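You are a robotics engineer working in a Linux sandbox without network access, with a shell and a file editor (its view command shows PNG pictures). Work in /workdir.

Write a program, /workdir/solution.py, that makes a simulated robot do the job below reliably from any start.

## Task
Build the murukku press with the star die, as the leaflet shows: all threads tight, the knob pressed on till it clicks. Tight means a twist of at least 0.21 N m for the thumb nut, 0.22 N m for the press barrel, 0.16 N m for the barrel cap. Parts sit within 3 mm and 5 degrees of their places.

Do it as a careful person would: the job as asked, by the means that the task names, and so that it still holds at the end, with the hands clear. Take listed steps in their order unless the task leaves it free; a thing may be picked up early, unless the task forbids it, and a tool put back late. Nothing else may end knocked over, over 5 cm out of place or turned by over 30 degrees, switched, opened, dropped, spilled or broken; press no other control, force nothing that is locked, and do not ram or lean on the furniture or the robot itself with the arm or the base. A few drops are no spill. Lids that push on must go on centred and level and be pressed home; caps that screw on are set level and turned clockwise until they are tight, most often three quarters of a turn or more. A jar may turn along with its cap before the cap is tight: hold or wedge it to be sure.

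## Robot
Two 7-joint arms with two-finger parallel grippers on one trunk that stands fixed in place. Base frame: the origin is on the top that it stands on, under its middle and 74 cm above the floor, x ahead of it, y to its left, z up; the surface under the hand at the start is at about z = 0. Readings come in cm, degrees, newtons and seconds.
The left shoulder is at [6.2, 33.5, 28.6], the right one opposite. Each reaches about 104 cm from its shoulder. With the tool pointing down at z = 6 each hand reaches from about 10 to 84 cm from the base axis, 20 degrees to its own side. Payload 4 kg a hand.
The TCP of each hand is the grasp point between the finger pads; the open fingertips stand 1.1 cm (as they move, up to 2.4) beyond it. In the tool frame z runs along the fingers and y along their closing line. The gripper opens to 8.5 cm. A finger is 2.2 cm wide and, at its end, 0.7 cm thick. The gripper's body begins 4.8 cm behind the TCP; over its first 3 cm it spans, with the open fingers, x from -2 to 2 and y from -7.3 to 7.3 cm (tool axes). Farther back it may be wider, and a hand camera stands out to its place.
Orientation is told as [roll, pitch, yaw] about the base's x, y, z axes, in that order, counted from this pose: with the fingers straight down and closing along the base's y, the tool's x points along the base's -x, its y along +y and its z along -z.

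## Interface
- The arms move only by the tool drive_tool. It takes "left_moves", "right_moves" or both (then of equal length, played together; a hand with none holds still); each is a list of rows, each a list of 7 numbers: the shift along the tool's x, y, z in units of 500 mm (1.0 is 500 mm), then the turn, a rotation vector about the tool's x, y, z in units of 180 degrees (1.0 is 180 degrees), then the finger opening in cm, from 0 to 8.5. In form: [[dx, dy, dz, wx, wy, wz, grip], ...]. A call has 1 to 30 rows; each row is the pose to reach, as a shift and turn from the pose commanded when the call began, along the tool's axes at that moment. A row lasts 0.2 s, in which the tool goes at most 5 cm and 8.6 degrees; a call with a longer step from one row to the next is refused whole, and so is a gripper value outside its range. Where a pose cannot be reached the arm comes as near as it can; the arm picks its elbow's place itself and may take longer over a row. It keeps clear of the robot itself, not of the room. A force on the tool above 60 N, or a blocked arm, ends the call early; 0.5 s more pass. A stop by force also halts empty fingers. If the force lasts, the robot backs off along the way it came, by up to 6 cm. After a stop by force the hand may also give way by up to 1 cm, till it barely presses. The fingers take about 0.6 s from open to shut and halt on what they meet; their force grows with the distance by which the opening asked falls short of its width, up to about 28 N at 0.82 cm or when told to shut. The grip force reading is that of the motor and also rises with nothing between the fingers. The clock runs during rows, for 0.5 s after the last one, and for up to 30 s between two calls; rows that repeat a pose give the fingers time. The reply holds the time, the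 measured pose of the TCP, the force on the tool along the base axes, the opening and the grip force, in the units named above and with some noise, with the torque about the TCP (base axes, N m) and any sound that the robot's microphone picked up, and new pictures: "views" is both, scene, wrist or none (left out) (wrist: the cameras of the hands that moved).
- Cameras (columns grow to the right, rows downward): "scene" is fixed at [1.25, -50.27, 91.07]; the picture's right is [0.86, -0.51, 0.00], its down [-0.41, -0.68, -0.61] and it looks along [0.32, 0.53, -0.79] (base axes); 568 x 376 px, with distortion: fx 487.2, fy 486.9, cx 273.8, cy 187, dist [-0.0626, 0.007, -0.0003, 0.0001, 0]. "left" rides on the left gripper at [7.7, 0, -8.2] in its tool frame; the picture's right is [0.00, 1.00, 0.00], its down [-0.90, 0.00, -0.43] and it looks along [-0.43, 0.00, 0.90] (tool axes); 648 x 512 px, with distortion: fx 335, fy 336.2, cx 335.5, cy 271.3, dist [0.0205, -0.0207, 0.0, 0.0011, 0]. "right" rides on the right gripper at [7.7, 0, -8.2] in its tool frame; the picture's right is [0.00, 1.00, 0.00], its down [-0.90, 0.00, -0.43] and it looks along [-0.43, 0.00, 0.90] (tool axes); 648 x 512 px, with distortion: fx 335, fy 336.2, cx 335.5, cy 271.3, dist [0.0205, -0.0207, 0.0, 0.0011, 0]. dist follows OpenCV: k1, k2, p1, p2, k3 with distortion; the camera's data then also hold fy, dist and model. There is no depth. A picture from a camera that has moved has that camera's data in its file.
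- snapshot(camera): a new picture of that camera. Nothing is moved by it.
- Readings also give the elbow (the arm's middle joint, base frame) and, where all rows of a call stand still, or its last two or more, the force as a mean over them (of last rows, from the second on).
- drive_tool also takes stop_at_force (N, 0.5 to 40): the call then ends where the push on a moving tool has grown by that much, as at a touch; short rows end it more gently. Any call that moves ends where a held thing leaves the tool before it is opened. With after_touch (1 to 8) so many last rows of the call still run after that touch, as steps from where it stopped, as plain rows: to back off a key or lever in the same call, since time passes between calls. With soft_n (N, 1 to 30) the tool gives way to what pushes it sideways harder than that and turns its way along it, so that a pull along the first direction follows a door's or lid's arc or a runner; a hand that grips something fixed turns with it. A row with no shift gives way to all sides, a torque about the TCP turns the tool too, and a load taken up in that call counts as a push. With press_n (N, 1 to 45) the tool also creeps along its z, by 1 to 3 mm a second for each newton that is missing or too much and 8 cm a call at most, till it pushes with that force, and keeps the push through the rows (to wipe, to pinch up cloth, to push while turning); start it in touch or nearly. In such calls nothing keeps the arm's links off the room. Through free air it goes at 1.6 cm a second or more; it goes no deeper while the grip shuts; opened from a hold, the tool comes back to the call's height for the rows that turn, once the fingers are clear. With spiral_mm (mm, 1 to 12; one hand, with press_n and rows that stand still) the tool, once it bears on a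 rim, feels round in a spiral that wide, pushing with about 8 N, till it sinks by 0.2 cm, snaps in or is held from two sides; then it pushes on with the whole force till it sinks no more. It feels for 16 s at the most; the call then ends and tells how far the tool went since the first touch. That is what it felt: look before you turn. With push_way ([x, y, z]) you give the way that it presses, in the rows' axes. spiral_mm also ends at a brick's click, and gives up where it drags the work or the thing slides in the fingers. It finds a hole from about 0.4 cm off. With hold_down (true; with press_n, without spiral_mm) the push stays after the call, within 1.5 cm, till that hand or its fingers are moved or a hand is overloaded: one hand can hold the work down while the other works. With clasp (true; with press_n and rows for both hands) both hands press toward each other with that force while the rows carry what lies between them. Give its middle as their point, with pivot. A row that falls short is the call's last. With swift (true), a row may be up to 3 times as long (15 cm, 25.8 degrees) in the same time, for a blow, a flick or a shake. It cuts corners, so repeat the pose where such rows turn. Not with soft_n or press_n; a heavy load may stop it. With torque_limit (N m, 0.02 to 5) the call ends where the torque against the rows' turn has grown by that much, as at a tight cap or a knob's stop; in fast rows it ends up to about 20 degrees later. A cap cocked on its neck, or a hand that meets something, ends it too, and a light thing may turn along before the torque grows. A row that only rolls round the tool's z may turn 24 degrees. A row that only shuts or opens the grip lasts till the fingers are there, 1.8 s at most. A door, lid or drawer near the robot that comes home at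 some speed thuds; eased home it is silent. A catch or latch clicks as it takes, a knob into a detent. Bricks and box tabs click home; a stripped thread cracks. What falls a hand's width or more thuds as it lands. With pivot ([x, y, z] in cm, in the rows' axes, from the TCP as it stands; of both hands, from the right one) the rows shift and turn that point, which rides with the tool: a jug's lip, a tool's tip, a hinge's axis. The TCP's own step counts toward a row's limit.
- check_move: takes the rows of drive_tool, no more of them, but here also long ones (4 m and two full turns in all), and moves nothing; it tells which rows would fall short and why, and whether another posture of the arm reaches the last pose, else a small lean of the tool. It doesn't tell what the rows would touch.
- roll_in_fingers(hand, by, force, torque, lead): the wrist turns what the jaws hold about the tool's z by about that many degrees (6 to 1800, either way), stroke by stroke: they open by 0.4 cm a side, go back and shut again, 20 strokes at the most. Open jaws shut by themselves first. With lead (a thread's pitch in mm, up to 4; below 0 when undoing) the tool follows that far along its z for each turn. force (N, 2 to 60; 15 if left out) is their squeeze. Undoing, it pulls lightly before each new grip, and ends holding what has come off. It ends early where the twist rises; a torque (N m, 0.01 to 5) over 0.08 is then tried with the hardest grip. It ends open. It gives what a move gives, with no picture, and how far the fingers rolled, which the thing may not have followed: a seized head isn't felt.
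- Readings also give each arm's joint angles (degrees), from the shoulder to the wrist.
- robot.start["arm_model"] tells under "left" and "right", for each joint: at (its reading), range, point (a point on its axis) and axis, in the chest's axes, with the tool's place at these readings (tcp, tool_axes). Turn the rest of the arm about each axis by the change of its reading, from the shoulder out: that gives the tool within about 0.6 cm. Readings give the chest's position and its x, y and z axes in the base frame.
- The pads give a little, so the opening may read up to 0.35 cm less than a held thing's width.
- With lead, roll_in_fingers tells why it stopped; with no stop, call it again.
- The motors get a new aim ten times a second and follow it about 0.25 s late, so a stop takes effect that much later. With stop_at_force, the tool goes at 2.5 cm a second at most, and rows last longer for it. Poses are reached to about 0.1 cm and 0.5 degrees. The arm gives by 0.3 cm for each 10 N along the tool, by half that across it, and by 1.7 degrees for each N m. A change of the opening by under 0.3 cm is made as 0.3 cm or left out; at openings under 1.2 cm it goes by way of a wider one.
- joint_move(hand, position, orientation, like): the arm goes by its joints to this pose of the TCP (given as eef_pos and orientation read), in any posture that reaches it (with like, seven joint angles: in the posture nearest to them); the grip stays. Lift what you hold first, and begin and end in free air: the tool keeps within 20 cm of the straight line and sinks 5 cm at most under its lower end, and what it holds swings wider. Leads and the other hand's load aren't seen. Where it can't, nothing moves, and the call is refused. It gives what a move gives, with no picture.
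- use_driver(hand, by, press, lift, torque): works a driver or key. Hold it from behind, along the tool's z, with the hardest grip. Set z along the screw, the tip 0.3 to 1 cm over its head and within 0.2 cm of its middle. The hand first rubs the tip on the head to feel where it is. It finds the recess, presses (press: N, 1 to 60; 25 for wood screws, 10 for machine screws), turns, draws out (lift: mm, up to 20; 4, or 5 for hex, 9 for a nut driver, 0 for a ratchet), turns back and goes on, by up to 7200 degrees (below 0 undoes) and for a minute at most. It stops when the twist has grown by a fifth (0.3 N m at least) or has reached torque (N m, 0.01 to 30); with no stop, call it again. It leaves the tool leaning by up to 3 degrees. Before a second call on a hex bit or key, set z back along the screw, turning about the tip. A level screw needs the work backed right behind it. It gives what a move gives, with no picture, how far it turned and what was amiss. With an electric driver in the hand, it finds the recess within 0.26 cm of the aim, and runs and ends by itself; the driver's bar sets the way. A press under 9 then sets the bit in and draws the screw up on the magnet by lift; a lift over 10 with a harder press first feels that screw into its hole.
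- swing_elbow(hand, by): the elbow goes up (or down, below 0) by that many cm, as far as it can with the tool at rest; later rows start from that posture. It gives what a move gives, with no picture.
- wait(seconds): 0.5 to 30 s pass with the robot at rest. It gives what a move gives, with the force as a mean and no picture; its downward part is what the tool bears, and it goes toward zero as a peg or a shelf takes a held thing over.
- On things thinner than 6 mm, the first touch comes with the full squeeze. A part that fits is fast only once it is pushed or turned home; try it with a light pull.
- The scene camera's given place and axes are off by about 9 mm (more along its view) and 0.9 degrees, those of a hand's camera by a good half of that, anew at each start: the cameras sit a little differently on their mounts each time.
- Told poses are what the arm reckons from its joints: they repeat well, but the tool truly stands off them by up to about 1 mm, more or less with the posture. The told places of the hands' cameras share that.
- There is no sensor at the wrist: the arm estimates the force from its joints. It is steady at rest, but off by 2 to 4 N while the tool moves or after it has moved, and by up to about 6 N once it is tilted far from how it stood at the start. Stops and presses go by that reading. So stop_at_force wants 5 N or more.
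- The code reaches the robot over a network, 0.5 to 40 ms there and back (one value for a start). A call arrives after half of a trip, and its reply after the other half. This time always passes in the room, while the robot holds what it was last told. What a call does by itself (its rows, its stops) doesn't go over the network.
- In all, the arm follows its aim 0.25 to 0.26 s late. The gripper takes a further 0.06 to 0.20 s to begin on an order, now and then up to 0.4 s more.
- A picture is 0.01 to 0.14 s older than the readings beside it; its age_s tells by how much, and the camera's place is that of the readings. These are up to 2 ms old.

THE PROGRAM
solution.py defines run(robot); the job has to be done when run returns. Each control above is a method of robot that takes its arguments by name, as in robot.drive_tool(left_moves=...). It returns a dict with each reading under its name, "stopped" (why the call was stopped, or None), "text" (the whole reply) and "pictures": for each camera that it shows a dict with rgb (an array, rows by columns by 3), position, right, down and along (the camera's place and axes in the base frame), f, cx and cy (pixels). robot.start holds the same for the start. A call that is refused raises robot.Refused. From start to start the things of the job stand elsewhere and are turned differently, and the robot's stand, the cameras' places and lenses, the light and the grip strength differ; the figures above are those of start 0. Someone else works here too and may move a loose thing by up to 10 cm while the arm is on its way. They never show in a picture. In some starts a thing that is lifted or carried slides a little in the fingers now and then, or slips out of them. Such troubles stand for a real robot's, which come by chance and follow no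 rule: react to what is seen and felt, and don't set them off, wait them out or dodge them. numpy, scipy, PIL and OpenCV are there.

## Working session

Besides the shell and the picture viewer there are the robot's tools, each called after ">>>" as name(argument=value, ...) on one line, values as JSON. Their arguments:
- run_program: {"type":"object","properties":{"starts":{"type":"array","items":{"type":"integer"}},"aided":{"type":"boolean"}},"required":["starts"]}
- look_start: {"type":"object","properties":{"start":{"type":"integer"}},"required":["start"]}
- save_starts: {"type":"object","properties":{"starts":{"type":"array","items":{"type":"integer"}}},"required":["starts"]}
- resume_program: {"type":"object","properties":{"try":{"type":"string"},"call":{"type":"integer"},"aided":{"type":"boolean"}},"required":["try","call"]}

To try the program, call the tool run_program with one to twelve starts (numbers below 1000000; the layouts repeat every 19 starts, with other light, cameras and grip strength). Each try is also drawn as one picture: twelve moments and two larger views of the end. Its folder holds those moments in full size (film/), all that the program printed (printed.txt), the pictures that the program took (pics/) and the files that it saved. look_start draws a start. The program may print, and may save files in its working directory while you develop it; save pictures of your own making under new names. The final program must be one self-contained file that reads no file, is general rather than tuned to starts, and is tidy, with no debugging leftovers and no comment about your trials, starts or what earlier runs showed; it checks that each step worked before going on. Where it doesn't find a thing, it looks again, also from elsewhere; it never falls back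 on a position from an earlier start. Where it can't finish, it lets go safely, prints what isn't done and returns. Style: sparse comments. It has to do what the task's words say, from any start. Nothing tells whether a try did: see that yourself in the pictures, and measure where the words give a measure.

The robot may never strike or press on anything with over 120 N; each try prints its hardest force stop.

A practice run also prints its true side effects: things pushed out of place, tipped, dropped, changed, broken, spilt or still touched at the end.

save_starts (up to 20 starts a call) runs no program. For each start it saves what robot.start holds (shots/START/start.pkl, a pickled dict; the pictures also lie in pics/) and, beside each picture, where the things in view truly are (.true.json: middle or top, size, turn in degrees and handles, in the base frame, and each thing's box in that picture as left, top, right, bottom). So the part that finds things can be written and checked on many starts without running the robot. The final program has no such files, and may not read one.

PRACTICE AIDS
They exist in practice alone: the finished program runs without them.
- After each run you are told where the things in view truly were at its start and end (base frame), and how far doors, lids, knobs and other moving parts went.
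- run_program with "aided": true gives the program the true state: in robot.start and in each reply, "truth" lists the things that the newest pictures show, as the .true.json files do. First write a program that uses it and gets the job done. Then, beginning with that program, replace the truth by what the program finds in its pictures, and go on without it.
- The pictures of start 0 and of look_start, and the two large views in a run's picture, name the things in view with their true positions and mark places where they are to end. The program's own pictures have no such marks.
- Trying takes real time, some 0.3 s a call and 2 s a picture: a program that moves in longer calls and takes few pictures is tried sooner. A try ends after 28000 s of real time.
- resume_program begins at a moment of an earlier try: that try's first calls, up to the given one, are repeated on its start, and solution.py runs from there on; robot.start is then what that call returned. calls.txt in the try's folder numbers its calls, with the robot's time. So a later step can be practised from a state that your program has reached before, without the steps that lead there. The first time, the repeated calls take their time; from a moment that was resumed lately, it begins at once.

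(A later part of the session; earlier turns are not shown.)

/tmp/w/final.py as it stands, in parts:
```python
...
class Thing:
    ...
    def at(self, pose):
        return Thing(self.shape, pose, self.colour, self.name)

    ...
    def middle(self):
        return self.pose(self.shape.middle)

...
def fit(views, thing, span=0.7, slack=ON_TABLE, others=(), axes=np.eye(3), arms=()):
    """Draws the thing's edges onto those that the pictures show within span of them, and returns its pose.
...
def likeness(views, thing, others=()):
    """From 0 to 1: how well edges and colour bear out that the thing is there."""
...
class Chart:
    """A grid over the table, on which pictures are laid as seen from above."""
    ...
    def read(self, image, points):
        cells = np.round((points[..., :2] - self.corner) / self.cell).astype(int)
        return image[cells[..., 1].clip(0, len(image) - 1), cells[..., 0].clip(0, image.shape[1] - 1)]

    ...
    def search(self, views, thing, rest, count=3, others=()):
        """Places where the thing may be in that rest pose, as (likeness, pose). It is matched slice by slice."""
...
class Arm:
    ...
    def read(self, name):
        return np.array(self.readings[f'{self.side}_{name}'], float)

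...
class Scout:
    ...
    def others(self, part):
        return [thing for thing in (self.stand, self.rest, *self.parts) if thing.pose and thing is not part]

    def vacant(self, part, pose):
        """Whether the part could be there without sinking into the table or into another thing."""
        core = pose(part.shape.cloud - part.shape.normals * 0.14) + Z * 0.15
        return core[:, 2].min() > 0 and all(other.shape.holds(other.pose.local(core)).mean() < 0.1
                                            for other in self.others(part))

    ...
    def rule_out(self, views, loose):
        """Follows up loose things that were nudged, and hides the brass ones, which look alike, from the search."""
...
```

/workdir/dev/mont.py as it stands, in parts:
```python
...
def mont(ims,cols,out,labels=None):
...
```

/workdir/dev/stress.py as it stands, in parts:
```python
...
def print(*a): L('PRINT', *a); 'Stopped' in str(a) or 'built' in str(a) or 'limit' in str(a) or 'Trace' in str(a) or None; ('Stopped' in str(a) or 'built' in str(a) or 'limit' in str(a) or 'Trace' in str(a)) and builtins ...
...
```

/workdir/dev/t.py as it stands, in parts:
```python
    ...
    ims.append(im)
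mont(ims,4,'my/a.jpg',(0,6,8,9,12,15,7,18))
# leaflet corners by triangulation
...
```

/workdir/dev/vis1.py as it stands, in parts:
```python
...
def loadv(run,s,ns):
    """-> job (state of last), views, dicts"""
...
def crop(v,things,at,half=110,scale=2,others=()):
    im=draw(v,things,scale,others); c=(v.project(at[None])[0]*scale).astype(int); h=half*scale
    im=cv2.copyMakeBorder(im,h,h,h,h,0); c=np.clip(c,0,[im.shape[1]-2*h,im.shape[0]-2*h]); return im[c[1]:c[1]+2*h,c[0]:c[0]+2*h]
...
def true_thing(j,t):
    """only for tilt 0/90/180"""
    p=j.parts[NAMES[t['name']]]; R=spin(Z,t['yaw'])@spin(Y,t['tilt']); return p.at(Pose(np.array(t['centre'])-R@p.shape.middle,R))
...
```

```bash
cd /workdir; cat dev/stress.py dev/story.py dev/wrap.py dev/build.sh dev/vis1.py dev/room.py dev/sub.py; ls runs | tail -30
```

```text
# practice only: drops parts on purpose; nuts are not screwed down (saves time)
_rng = [None]; _drops = {}
_tr = Job.travel
def travel(self, arm, q, goal=None):
    who = sys._getframe(1).f_code.co_name; part = arm.load
    if _rng[0] is None: _rng[0] = np.random.default_rng(int(self.robot.start['pictures']['scene']['rgb'].astype(np.int64).sum()))
    rng = _rng[0]
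    if not part or sys._getframe(2).f_code.co_name == 'free_hands' or _drops.get(part, 0) >= 2 or sum(_drops.values()) >= 9 or rng.random() > (0.6 if who == 'lower' else 0.15):
        return _tr(self, arm, q, goal)
    _tr(self, arm, q, goal)
    if who == 'lower':
        r = rng.choice([rng.uniform(0, 1), rng.uniform(1, 3), rng.uniform(3, 6)], p=[.35, .4, .25])
        shift = spin(Z, rng.uniform(0, 360)) @ X * r + Z * rng.uniform(0, .7); P = arm.aim @ arm.hold
        P = Pose(P.p + shift, turn(rng.normal(0, [3, 3, 0])) @ P.R)
        arm.drive(P @ arm.hold.inverse(), step=1)
    _drops[part] = _drops.get(part, 0) + 1
    L('DROP', part.name, who, (arm.pose @ arm.hold).p)
    arm.drive(grip=arm.gap + 0.7); arm.drive(grip=0); part.near = arm.pose.p
    raise Trouble('slipped (injected)')
Job.travel = travel
_ti = Job.tighten
def tighten(self, arm, step, base):
    if step.part.name != 'thumb nut': return _ti(self, arm, step, base)
    self.straddle(arm, step, base) if False else None
    step.fastened = True; return True
Job.tighten = tighten
def print(*a): L('PRINT', *a); 'Stopped' in str(a) or 'built' in str(a) or 'limit' in str(a) or 'Trace' in str(a) or None; ('Stopped' in str(a) or 'built' in str(a) or 'limit' in str(a) or 'Trace' in str(a)) and builtins.print(*a)
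LIMIT = 7000
"""python3 dev/story.py RUN START [from-look]: condensed log"""
import sys,re
L=open(f'/workdir/runs/{int(sys.argv[1]):03d}_start{sys.argv[2]}/log.txt').read().split('\n'); n=0; tr=''; n0=int(sys.argv[3]) if len(sys.argv)>3 else 0; n1=int(sys.argv[4]) if len(sys.argv)>4 else 9999; last=None; out=[]
for l in L:
    m=re.match(r'look (\d+) \w+ (.*)',l)
    if m:
        n=int(m[1])
        if m[2]!='[]': tr=m[2]
    if not n0<=n<=n1: continue
    if l.startswith('seek'): out.append(f'v{n} '+re.sub(r' +',' ',l).replace('seek False None None None','seek no')+(f' T{tr}' if tr!=last else '')); last=tr
    elif l.startswith('PRINT') and 'injected' not in l: out.append(l[6:60])
    elif l.startswith('DROP'): out.append('\n'+re.sub(r' +',' ',l))
    elif l.startswith('still_there False'): out.append(f'v{n} not there')
print(' | '.join(out))


# dev logging
import pickle, time, sys, builtins
np.set_printoptions(precision=2, suppress=True, linewidth=400, legacy='1.25')
_T0 = time.time(); _log = open('log.txt', 'w'); _n = [0]; _job = [None]
def L(*a): builtins.print(*a, file=_log, flush=True)
def print(*a): builtins.print(*a); L('PRINT', *a)
def _ps(P): return f'{P.p} {turn_vector(P.R).round()}' if P else 'None'
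_call = Arm.call
def call(self, control, **k):
    h = self.side
    try: o = _call(self, control, **k)
    except Refusal as e: L('  REFUSED', h, control, e, np.round(k.get('like', 0))); raise
    if control != 'wait':
        opt = {a: b for a, b in k.items() if a not in ('left_moves', 'right_moves', 'hand', 'like', 'orientation', 'position')}
        L(f"  t{o['t']} r{time.time()-_T0:.0f} {h[0]} {control[:5]} {opt or ''}", self.read('eef_pos'), self.read('orientation'), 'F', self.read('force'), 'g', self.gap, self.joints.round().astype(int), o['stopped'] or '',
          {a: b for a, b in o.items() if not a.startswith(('left', 'right', 'chest', 'stopped')) and a not in ('t', 'text', 'pictures', 'truth') and b} or '')
    return o
Arm.call = call
class _Spy:
    def __init__(s, r): s.r = r; s.truth = None
    def __getattr__(s, k): return getattr(s.r, k)
    def snapshot(s, **k):
        o = s.r.snapshot(**k); s.truth = o.get('truth'); return o
_look = Job.look
def look(self, arm):
    v = _look(self, arm); _n[0] += 1; who = sys._getframe(1).f_code.co_name; step = getattr(self, 'step', None)
    pic = dict(v.picture); pic['rgb'] = cv2.imencode('.png', pic['rgb'])[1]
    pickle.dump(dict(pic=pic, side=arm.side, rd={k: x for k, x in self.readings.items() if k not in ('pictures', 'text', 'truth')}, truth=self.robot.truth, eye=arm.eye, who=who,
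                     step=self.parts.index(step.part) if step else -1, hold=arm.load and (arm.hold.p, arm.hold.R), press=[self.parts.index(p) for p in self.press[1:]], eyes=[a.eye for a in self.arms],
                     things=[t.pose and (t.pose.p, t.pose.R) for t in (self.stand, self.leaflet, self.rest, *self.parts)]), open(f'v{_n[0]:03d}.pkl', 'wb'))
    L(f'look {_n[0]} {who}', [(t['centre'], t['tilt']) for t in self.robot.truth or [] if step and step.part.name[-3:] in t['name'][-4:] and 'noodle' not in t['name']])
    return v
Job.look = look
def _trace(name, after):
    f = getattr(Job, name)
    def g(self, *a):
        r = f(self, *a); L(name, *after(self, r, *a)); return r
    setattr(Job, name, g)
_trace('survey', lambda s, r: (_ps(s.stand.pose), [(p.name, p.pose and p.middle[:2].tolist()) for p in s.parts if not p.pose], _ps(s.rest.pose), _ps(s.leaflet.pose)))
_trace('still_there', lambda s, r, v, p, *a: (r, p.pose and p.middle, p.pose and round(p.pose.tilt), p.pose and round(likeness([v], p, s.others(p)), 2)))
_trace('seek', lambda s, r, v, st, *a: (r, st.part.pose and st.part.middle, st.part.pose and round(st.part.pose.tilt), st.part.pose and round(likeness(v, st.part, s.others(st.part)), 2)))
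_trace('lower', lambda s, r, arm, st: ('base moved', r.p - st.base.pose.p, 'bottom', (arm.pose @ arm.hold).p, 'seat', st.seat(st.stop, r).p))
_like = likeness
def likeness(views, thing, others=()):
    r = _like(views, thing, others)
    if sys._getframe(1).f_code.co_name == 'confirm': L('confirm', thing.name, thing.pose.p, round(thing.pose.tilt, 1), round(r, 2))
    return r
_ch = Job.check_hold
def check_hold(self, arm, view):
    a = arm.hold; r = _ch(self, arm, view); b = arm.hold; m = Z * arm.load.pinch
    L('hold', arm.load.name, b(m) - a(m), turn_vector(b.R @ a.R.T).round(1), round(r, 2)); return r
Job.check_hold = check_hold
_mount = Job.mount
def mount(self, step):
    self.step = step; L('=====', step.part.name); _job[0] = self
    if time.time() - _T0 > LIMIT: raise SystemExit('dev time limit')
    _mount(self, step)
Job.mount = mount
_sa = Job.set_aside
def set_aside(self, step):
    self.step = step; L('===== aside', step.part.name); _sa(self, step)
Job.set_aside = set_aside
_trace('tighten', lambda s, r, *a: (r,))
LIMIT = 10000
_run = run
def run(robot):
    try: _run(_Spy(robot))
    except SystemExit as e: print(e)
_build = Job.build
def build(self):
    try: _build(self)
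    except ValueError:
        import traceback; print(traceback.format_exc()); raise
Job.build = build
_bo = Job.bring_out
def bring_out(self, step):
    self.step = step; L('===== bring out', step.part.name); _bo(self, step)
Job.bring_out = bring_out
cd /workdir; cat src/[a-f]_*.py > /tmp/w/final.py
if [ "$1" = final ]; then cp /tmp/w/final.py solution.py; else cat /tmp/w/final.py dev/wrap.py $1 > solution.py; fi
import glob,pickle,time,sys,os
exec(''.join(open(f).read() for f in sorted(glob.glob(os.environ.get('SRC','/workdir/src')+'/[a-f]_*.py'))))
sys.path.insert(0,'/workdir/dev'); from mont import mont
np.set_printoptions(precision=2,suppress=True,linewidth=200)
class R_: pass
_st={}
def start_of(s):
    if s%19 not in _st: _st[s%19]=pickle.load(open(f'/workdir/shots/{s%19}/start.pkl','rb'))
    return _st[s%19]
def loadv(run,s,ns):
    """-> job (state of last), views, dicts"""
    r=R_(); r.start=start_of(s); j=Job(r); vs=[]; ds=[]
    for n in ([ns] if isinstance(ns,int) else ns):
        d=pickle.load(open(f'/workdir/runs/{run:03d}_start{s}/v{n:03d}.pkl','rb')); ds.append(d)
        j.readings.update(d['rd']); arm=j.arms[HANDS.index(d['side'])]; arm.eye=d['eye']
        for t,p in zip((j.stand,j.leaflet,j.rest,*j.parts),d['things']): t.pose=p and Pose(*p)
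        j.press=[j.stand]+[j.parts[k] for k in d.get('press',range(d['step']))]
        pic=dict(d['pic']); pic['rgb']=cv2.imdecode(pic['rgb'],1)
        if d['hold']: arm.load=j.parts[d['step']]; arm.hold=Pose(*d['hold']); arm.pinch=arm.gap
        vs.append(j.view(pic,arm))
    return j,vs,ds
def draw(v,things,scale=1,others=()):
    im=cv2.resize(v.picture['rgb'][...,::-1]*(0.6+0.4*(v.sight[...,None]>16)),None,fx=scale,fy=scale,interpolation=cv2.INTER_CUBIC).clip(0,255).astype(np.uint8)
    for t in things:
        f=t.pose and v.edges(t,others,2)
        if f:
            for q in (v.project(f[0])+.5)*scale-.5: cv2.circle(im,tuple(np.round(q).astype(int).tolist()),int(scale>1.5),(0,0,255),-1)
    return im
def crop(v,things,at,half=110,scale=2,others=()):
    im=draw(v,things,scale,others); c=(v.project(at[None])[0]*scale).astype(int); h=half*scale
    im=cv2.copyMakeBorder(im,h,h,h,h,0); c=np.clip(c,0,[im.shape[1]-2*h,im.shape[0]-2*h]); return im[c[1]:c[1]+2*h,c[0]:c[0]+2*h]
NAMES={'press yoke':0,'thumb nut':1,'star die':3,'press barrel':4,'plunger':5,'barrel cap':6,'plunger knob':7}
def true_thing(j,t):
    """only for tilt 0/90/180"""
    p=j.parts[NAMES[t['name']]]; R=spin(Z,t['yaw'])@spin(Y,t['tilt']); return p.at(Pose(np.array(t['centre'])-R@p.shape.middle,R))
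def count(run,s): return len(glob.glob(f'/workdir/runs/{run:03d}_start{s}/v*.pkl'))
exec(open('/workdir/dev/vis1.py').read())
def room_of(run,s,n):
    """job with the room as surveyed, in the state of look n"""
    L=[l.split() for l in open(f'/workdir/runs/{run:03d}_start{s}/log.txt').read().split('\nsurvey')[0].split('\n') if l.startswith('look')]
    j,vs,ds=loadv(run,s,[int(l[1]) for l in L])
    for t in (j.stand,j.leaflet,j.rest,*j.parts): t.pose=None
    first=[v for v,l in zip(vs,L) if l[2]=='sweep']
    for v in vs: v.mask(MAST)
    j.find_stand(first); j.find_leaflet(first)
    for a in j.arms: a.parking=j.choose_parking(a)
    j.take_stock(vs)
    d=pickle.load(open(f'/workdir/runs/{run:03d}_start{s}/v{n:03d}.pkl','rb')); j.readings.update(d['rd'])
    for t,p in zip((j.stand,j.leaflet,j.rest,*j.parts),d['things']): t.pose=p and Pose(*p)
    j.press=[j.stand]+[j.parts[k] for k in d['press']]
    for a in j.arms: a.aim=a.pose
    return j
def sub(f,a,b):
    f='/workdir/'+f; s=open(f).read(); assert s.count(a)==1,(f,a,s.count(a)); open(f,'w').write(s.replace(a,b))
def between(f,a,b,new):
    f='/workdir/'+f; s=open(f).read(); assert s.count(a)==1,(a,s.count(a)); i=s.index(a); k=s.index(b,i); open(f,'w').write(s[:i]+new+s[k:])
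033_start99
034_start95
035_start95
037_start95
038_start104
038_start105
038_start106
038_start107
038_start108
038_start109
038_start110
038_start111
038_start112
038_start113
038_start114
038_start115
040_start115
041_start115
042_start116
042_start117
042_start118
042_start119
042_start120
042_start121
042_start122
042_start123
042_start124
042_start125
042_start126
042_start127
```

```bash
cd /workdir; for s in 116 118 119 121 122 125 126 127; do echo "=== $s"; python3 dev/story.py 42 $s | tail -n 3 | cut -c1-1800; done
```

```text
=== 116

DROP yoke lower [39.36 17.57 11.39] | v17 seek no T[([43.0, 16.2, 4.5], 90)] | v23 seek no | yoke: it is not to be seen | v26 seek no | v32 seek no | yoke: it is not to be seen | v35 seek no | v41 seek no | yoke: it is not to be seen | v44 seek no | v50 seek no | yoke: it is not to be seen | v53 seek no | v59 seek no | yoke: it is not to be seen | v62 seek no | v68 seek no | yoke: it is not to be seen | v71 seek no | v77 seek no | yoke: it is not to be seen | v80 seek no | v86 seek no | yoke: it is not to be seen | Stopped: the yoke could not be handled. Not fitted: yo
=== 118
DROP thumb nut lower [ 40.22 -15.67 11.92] | v26 seek True [ 42. -10.84 2.76] 11 0.87 T[([37.6, 3.6, 0.8], 0), ([42.1, -10.9, 2.4], 0)] | 
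DROP thumb nut lower [ 40.19 -16.88 12.01] | v31 seek True [53.31 -9.15 0.8 ] 0 0.86 | v33 not there | 
DROP barrel lower [43.47 -6.64 11.34] | v52 seek True [ 47.2 -15.36 2.44] 90 0.85 T[([47.3, -15.3, 2.4], 90)] | barrel: no hand can get at it | v55 seek True [ 47.2 -15.39 2.45] 90 0.85 | barrel: no hand can get at it | v58 seek True [ 47.37 -15.41 2.45] 90 0.86 | barrel: no hand can get at it | v61 seek True [ 47.34 -15.45 2.45] 90 0.82 | barrel: no hand can get at it | v64 seek True [ 47.34 -15.44 2.45] 90 0.87 | barrel: no hand can get at it | v67 seek True [ 47.32 -15.43 2.45] 90 0.88 | barrel: no hand can get at it | v70 seek True [ 47.36 -15.46 2.45] 90 0.82 | barrel: no hand can get at it | v73 seek True [ 47.35 -15.42 2.45] 90 0.91 | barrel: no hand can get at it | Stopped: the barrel could not be handled. Not fitted: 
=== 119

DROP yoke lower [ 36.14 -12.4 11.95] | v17 seek True [ 36.48 -12.26 2.66] 0 0.83 T[([36.5, -12.3, 2.7], 0)] | 
DROP yoke lower [ 39.4 -12.48 11.62] | v22 seek no T[([42.9, -14.2, 4.5], 90)] | v28 seek no | yoke: it is not to be seen | v31 seek no | v37 seek no | yoke: it is not to be seen | v40 seek no | v46 seek no | yoke: it is not to be seen | v49 seek no | v55 seek no | yoke: it is not to be seen | v58 seek no | v64 seek no | yoke: it is not to be seen | v67 seek no | v73 seek no | yoke: it is not to be seen | v76 seek no | v82 seek no | yoke: it is not to be seen | Stopped: the yoke could not be handled. Not fitted: yo
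=== 121

DROP thumb nut lower [ 36.22 -14.82 11.95] | v25 seek True [ 12.14 -10.91 1.79] 62 0.68 T[([31.9, -15.7, 0.8], 180), ([39.0, -3.0, 8.9], 0)] | v29 seek no | v35 seek True [ 12.99 -13.44 1.49] 90 0.51 | v36 not there | v39 seek True [16.94 -9.47 1.49] 90 0.57 | v40 not there | v43 seek True [ 15.85 -14.06 1.39] 96 0.63 | v44 not there | v45 not there | v47 not there | thumb nut: it could not be taken | v50 seek True [ 13.14 -13.04 1.49] 90 0.64 | v51 not there | v54 seek True [44.6 -0.25 3.09] 90 0.61 | v55 not there | v58 seek no | v64 seek True [39. -3.15 9.44] 29 0.69 | v66 not there | v69 seek no | v75 seek True [ 13.11 -13.28 1.34] 9 0.57 | v76 not there | v79 seek True [13.66 -8.82 1.49] 90 0.62 | v80 not there | v83 seek True [44.26 -1.08 3.09] 90 0.72 | v84 not there | thumb nut: it could not be taken | v87 seek no | v93 seek True [16.11 -8.97 0.8 ] 0 0.53 | v94 not there | v97 seek True [16.62 -9.44 1.49] 90 0.61 | v98 not there | v101 seek True [ 13.07 -13.48 1.49] 90 0.72 | v102 not there | v105 seek True [13.71 -8.93 1.49] 90 0.68 | v106 not there | v109 seek True [ 13.1 -13.26 1.49] 90 0.69 | v110 not there | v113 seek True [44.2 -0.37 3.09] 90 0.73 | v114 not there | thumb nut: it could not be taken | v117 seek no | v123 seek True [ 13.11 -13.27 1.25] 13 0.57 | v124 not there | v127 seek True [14.26 -8.72 0.8 ] 0 0.55 | v128 not there | v131 seek True [ 13.1 -13.35 1.49] 90 0.7 | v132 not there | v135 seek True [13.82 -9.04 1.41] 97 0.69 | v136 not there | v137 not there | v140 seek True [ 12.82 -13.38 1.73] 77 0.7 | v141 not there | thumb nut: it could not be taken | v144 seek True [16.72 -9.15 1.49] 90 0.57 | v145 not there | v148 seek True [ 13.07 -13.45 1.49] 90 0.61 | v149 not there | v152 seek True [ 13.15 -13.51 1.49] 90 0.62 | v153 not there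 | v156 
=== 122
DROP thumb nut lower [29.07 -3.72 11.96] | v104 seek True [35.85 -5.1 0.8 ] 0 0.9 T[([35.9, -5.1, 0.8], 0), ([29.0, -17.0, 8.9], 0)] | 
DROP barrel lower [ 28.97 -10.15 11. ] | v118 seek True [ 28.95 -10.02 11.92] 0 0.8 T[([29.0, -10.0, 12.0], 0)] | barrel: it does not come off | v122 seek True [ 28.99 -10.03 11.91] 0 0.81 | 
DROP barrel lower [ 28.85 -10.17 11.02] | v126 seek no T[([48.6, 3.1, 2.4], 90)] | v132 seek True [48.59 3.03 2.34] 90 0.83 | barrel: no hand can get at it | v135 seek True [48.53 3.07 2.45] 90 0.83 | barrel: no hand can get at it | v138 seek True [48.55 3.07 2.45] 90 0.77 | barrel: no hand can get at it | v141 seek True [48.5 3.06 2.45] 90 0.88 | barrel: no hand can get at it | v144 seek no | v150 seek True [48.58 3.05 2.3 ] 90 0.82 | barrel: no hand can get at it | v153 seek True [48.45 3.09 2.45] 90 0.82 | barrel: no hand can get at it | Stopped: the barrel could not be handled. Not fitted: 
=== 125
DROP barrel lower [38.96 -6.02 10.8 ] | 
DROP plunger lower [ 38.51 -10.31 18.17] | v77 seek True [41. -8.45 19.96] 29 0.85 T[([41.0, -8.4, 19.9], 29)] | 
DROP plunger lower [39.21 -9.92 18.04] | v82 seek no T[([35.2, -9.5, 18.7], 48)] | v88 seek no | plunger: it is not to be seen | v91 seek no | v97 seek no | plunger: it is not to be seen | v100 seek no | v106 seek no | plunger: it is not to be seen | v109 seek no | v115 seek no | plunger: it is not to be seen | v118 seek no | v124 seek no | plunger: it is not to be seen | v127 seek no | v133 seek no | plunger: it is not to be seen | v136 seek no | v142 seek no | plunger: it is not to be seen | Stopped: the plunger could not be handled. Not fitted:
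=== 126

DROP thumb nut lower [41.33 -4.27 11.98] | v21 seek True [41.23 -4.62 2.4 ] 180 0.85 T[([45.7, -22.6, 0.8], 0), ([41.3, -4.7, 2.4], 180)] | thumb nut: it lies under the yoke | v26 seek True [41.18 -4.7 2.05] 6 0.92 | v31 not there | 
DROP yoke lower [37.32 -7.4 11.56] | v36 seek True [30.59 -4.68 1.05] 180 0.78 T[([38.9, 13.2, 1.0], 0)] | yoke: no hand can get at it | v39 seek True [30.6 -4.68 1.05] 180 0.84 | yoke: no hand can get at it | v42 seek no | v48 seek True [30.58 -4.67 1.06] 180 0.8 | yoke: no hand can get at it | v51 seek True [30.58 -4.64 1.05] 180 0.87 | yoke: no hand can get at it | v54 seek True [30.56 -4.66 1.05] 180 0.88 | yoke: no hand can get at it | v57 seek True [30.54 -4.63 1.05] 180 0.89 | yoke: no hand can get at it | v60 seek True [30.57 -4.64 1.05] 180 0.9 | yoke: no hand can get at it | v63 seek True [30.56 -4.65 1.05] 180 0.89 | yoke: no hand can get at it | Stopped: the yoke could not be handled. Not fitted: yo
=== 127

DROP yoke lower [41.5 -8.92 11.4 ] | v17 seek True [41.47 -8.86 2.65] 0 0.81 T[([41.4, -8.9, 2.7], 0)] | 
DROP yoke lower [ 39.19 -10.31 11.33] | v22 seek True [47.32 -8.55 1.05] 180 0.8 | yoke: no hand can get at it | v25 seek True [47.34 -8.58 1.05] 180 0.83 | yoke: no hand can get at it | v28 seek True [47.33 -8.54 1.05] 180 0.85 | yoke: no hand can get at it | v31 seek True [47.32 -8.55 1.06] 180 0.84 | yoke: no hand can get at it | v34 seek True [47.26 -8.56 1.05] 180 0.88 | yoke: no hand can get at it | v37 seek True [47.26 -8.56 1.06] 180 0.88 | yoke: no hand can get at it | v40 seek True [47.25 -8.59 1.05] 180 0.89 | yoke: no hand can get at it | Stopped: the yoke could not be handled. Not fitted: yo
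```

```bash
cd /workdir; export OMP_NUM_THREADS=1 OPENBLAS_NUM_THREADS=1; cat dev/mont.py; cat > /tmp/w/a.py <<'E'
exec(open('/workdir/dev/vis1.py').read())
ims=[]
for s,n in ((116,15),(119,21),(118,51),(122,134),(125,81),(126,35),(127,21),(121,24)):
    j,vs,ds=loadv(42,s,n); im=vs[0].picture['rgb'][...,::-1].copy(); cv2.putText(im,f'{s} v{n}',(5,25),0,.8,(0,0,255),2); ims.append(cv2.resize(im,None,fx=.75,fy=.75,interpolation=cv2.INTER_AREA))
cv2.imwrite('my/a.jpg',np.vstack([np.hstack(ims[:4]),np.hstack(ims[4:])]))
E
python3 /tmp/w/a.py
```

```text
import cv2,pickle,numpy as np,sys,glob
def load(p):
    o,l=pickle.load(open(p,'rb'))
    return list(o['pictures'].values())[0]
def mont(ims,cols,out,labels=None):
    h=max(i.shape[0] for i in ims); w=max(i.shape[1] for i in ims)
    t=[]
    for k,i in enumerate(ims):
        c=np.zeros((h,w,3),np.uint8); c[:i.shape[0],:i.shape[1]]=i
        if labels: cv2.putText(c,str(labels[k]),(4,16),0,0.55,(0,255,255),1,cv2.LINE_AA)
        t.append(c)
    while len(t)%cols: t.append(t[0]*0)
    cv2.imwrite(out,np.vstack([np.hstack(t[i:i+cols]) for i in range(0,len(t),cols)]),[cv2.IMWRITE_JPEG_QUALITY,92])
```

View /workdir/my/a.jpg

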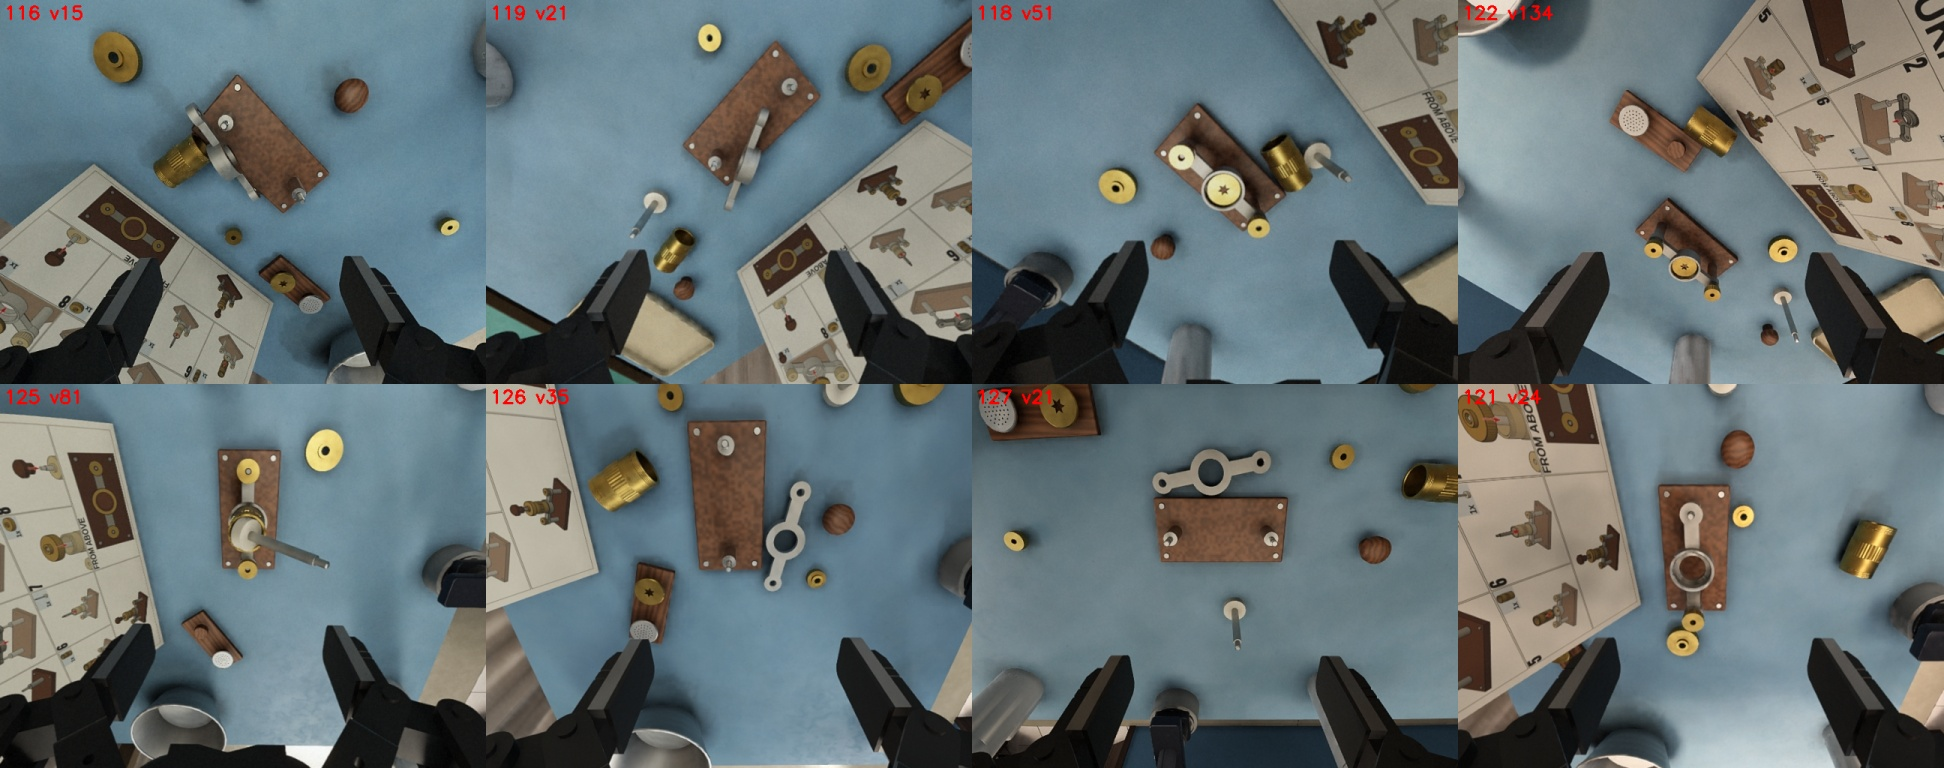

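```bash
cd /workdir; export OMP_NUM_THREADS=1 OPENBLAS_NUM_THREADS=1; cat > /tmp/w/a.py <<'E'
exec(open('/workdir/dev/vis1.py').read())
j,vs,ds=loadv(42,121,[23,24,25])
print([d['who'] for d in ds], ds[0]['step'], ds[0]['truth'][:0])
for t in ds[1]['truth']: print(t['name'],t['centre'],t['tilt'])
for p in j.parts: print(p.name, p.pose and p.middle)
step=j.steps[ds[0]['step']]; part=step.part; others=j.others(part)
t=[t for t in ds[1]['truth'] if t['name']=='thumb nut' and t['tilt']==180][0]; T=true_thing(j,t)
print('true', likeness(vs,T,others), j.vacant(part,T.pose))
j.rule_out(vs,[t for t in others if t not in j.press])
P=fit(vs,T,0.45,others=others); print('after rule_out', likeness(vs,T.at(P),others), T.at(P).middle, [round(likeness([v],T.at(P),others),2) for v in vs])
for p in j.parts: print(p.name, p.pose and p.middle)
chart=Chart(np.array([36.2,-14.8,0]),(25,25))
for rest in part.rests: print([(round(s,2),part.at(p).middle.round(1).tolist()) for s,p in chart.search(vs,part,rest,6,others)])
ims=[crop(v,[T.at(P)],T.middle,80,2,others) for v in vs]+[crop(v,[],np.array([13,-12,1.5]),80,2) for v in vs]
mont(ims,3,'my/a.jpg')
E
python3 /tmp/w/a.py
```

```text
['peer', 'peer', 'peer'] 2 []
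press yoke [39.0, -10.0, 7.3] 0
star die [64.4, 8.1, 2.9] 0
plunger [35.4, -32.1, 6.1] 0
thumb nut [31.9, -15.7, 0.8] 180
thumb nut [39.0, -3.0, 8.9] 0
press barrel [13.6, -11.3, 2.4] 90
barrel cap [41.7, 6.8, 1.1] 0
plunger knob [33.4, -24.1, 2.0] 0
press leaflet [59.9, -20.9, 13.3] 0
yoke [ 39.08 -10.     7.25]
thumb nut [39.  -3.   8.1]
thumb nut None
star die [64.33  8.08  2.86]
barrel [ 31.05 -15.1    2.42]
plunger [ 35.45 -32.13   6.1 ]
cap [41.64  6.86  1.09]
knob [ 33.42 -24.14   1.99]
true 0.5967741935483871 False
after rule_out 0.0 [ 31.9 -15.7   0.8] [np.float64(0.0), np.float64(0.0), np.float64(0.0)]
yoke [ 39.08 -10.     7.25]
thumb nut [39.  -3.   8.1]
thumb nut None
star die [64.33  8.08  2.86]
barrel [ 31.05 -15.1    2.42]
plunger [ 35.45 -32.13   6.1 ]
cap [41.64  6.86  1.09]
knob [ 33.42 -24.14   1.99]
[(np.float64(0.41), [13.3, -13.7, 0.8]), (np.float64(0.39), [14.3, -9.1, 0.8]), (np.float64(0.54), [11.8, -7.6, 0.8]), (np.float64(0.36), [14.0, -11.2, 0.8]), (np.float64(0.51), [11.7, -10.0, 0.8]), (np.float64(0.06), [37.3, 0.5, 0.8])]
[(np.float64(0.48), [11.7, -13.0, 1.5]), (np.float64(0.48), [11.7, -8.5, 1.5]), (np.float64(0.42), [14.7, -8.6, 1.5]), (np.float64(0.44), [14.2, -14.5, 1.5]), (np.float64(0.39), [14.8, -11.4, 1.5]), (np.float64(0.05), [38.5, 0.6, 1.5])]
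[(np.float64(0.37), [12.9, -13.5, 0.8]), (np.float64(0.36), [14.0, -9.0, 0.8]), (np.float64(0.4), [12.2, -7.6, 0.8]), (np.float64(0.39), [14.2, -11.2, 0.8]), (np.float64(0.48), [12.0, -9.9, 0.8]), (np.float64(0.06), [37.3, 0.8, 0.8])]
```

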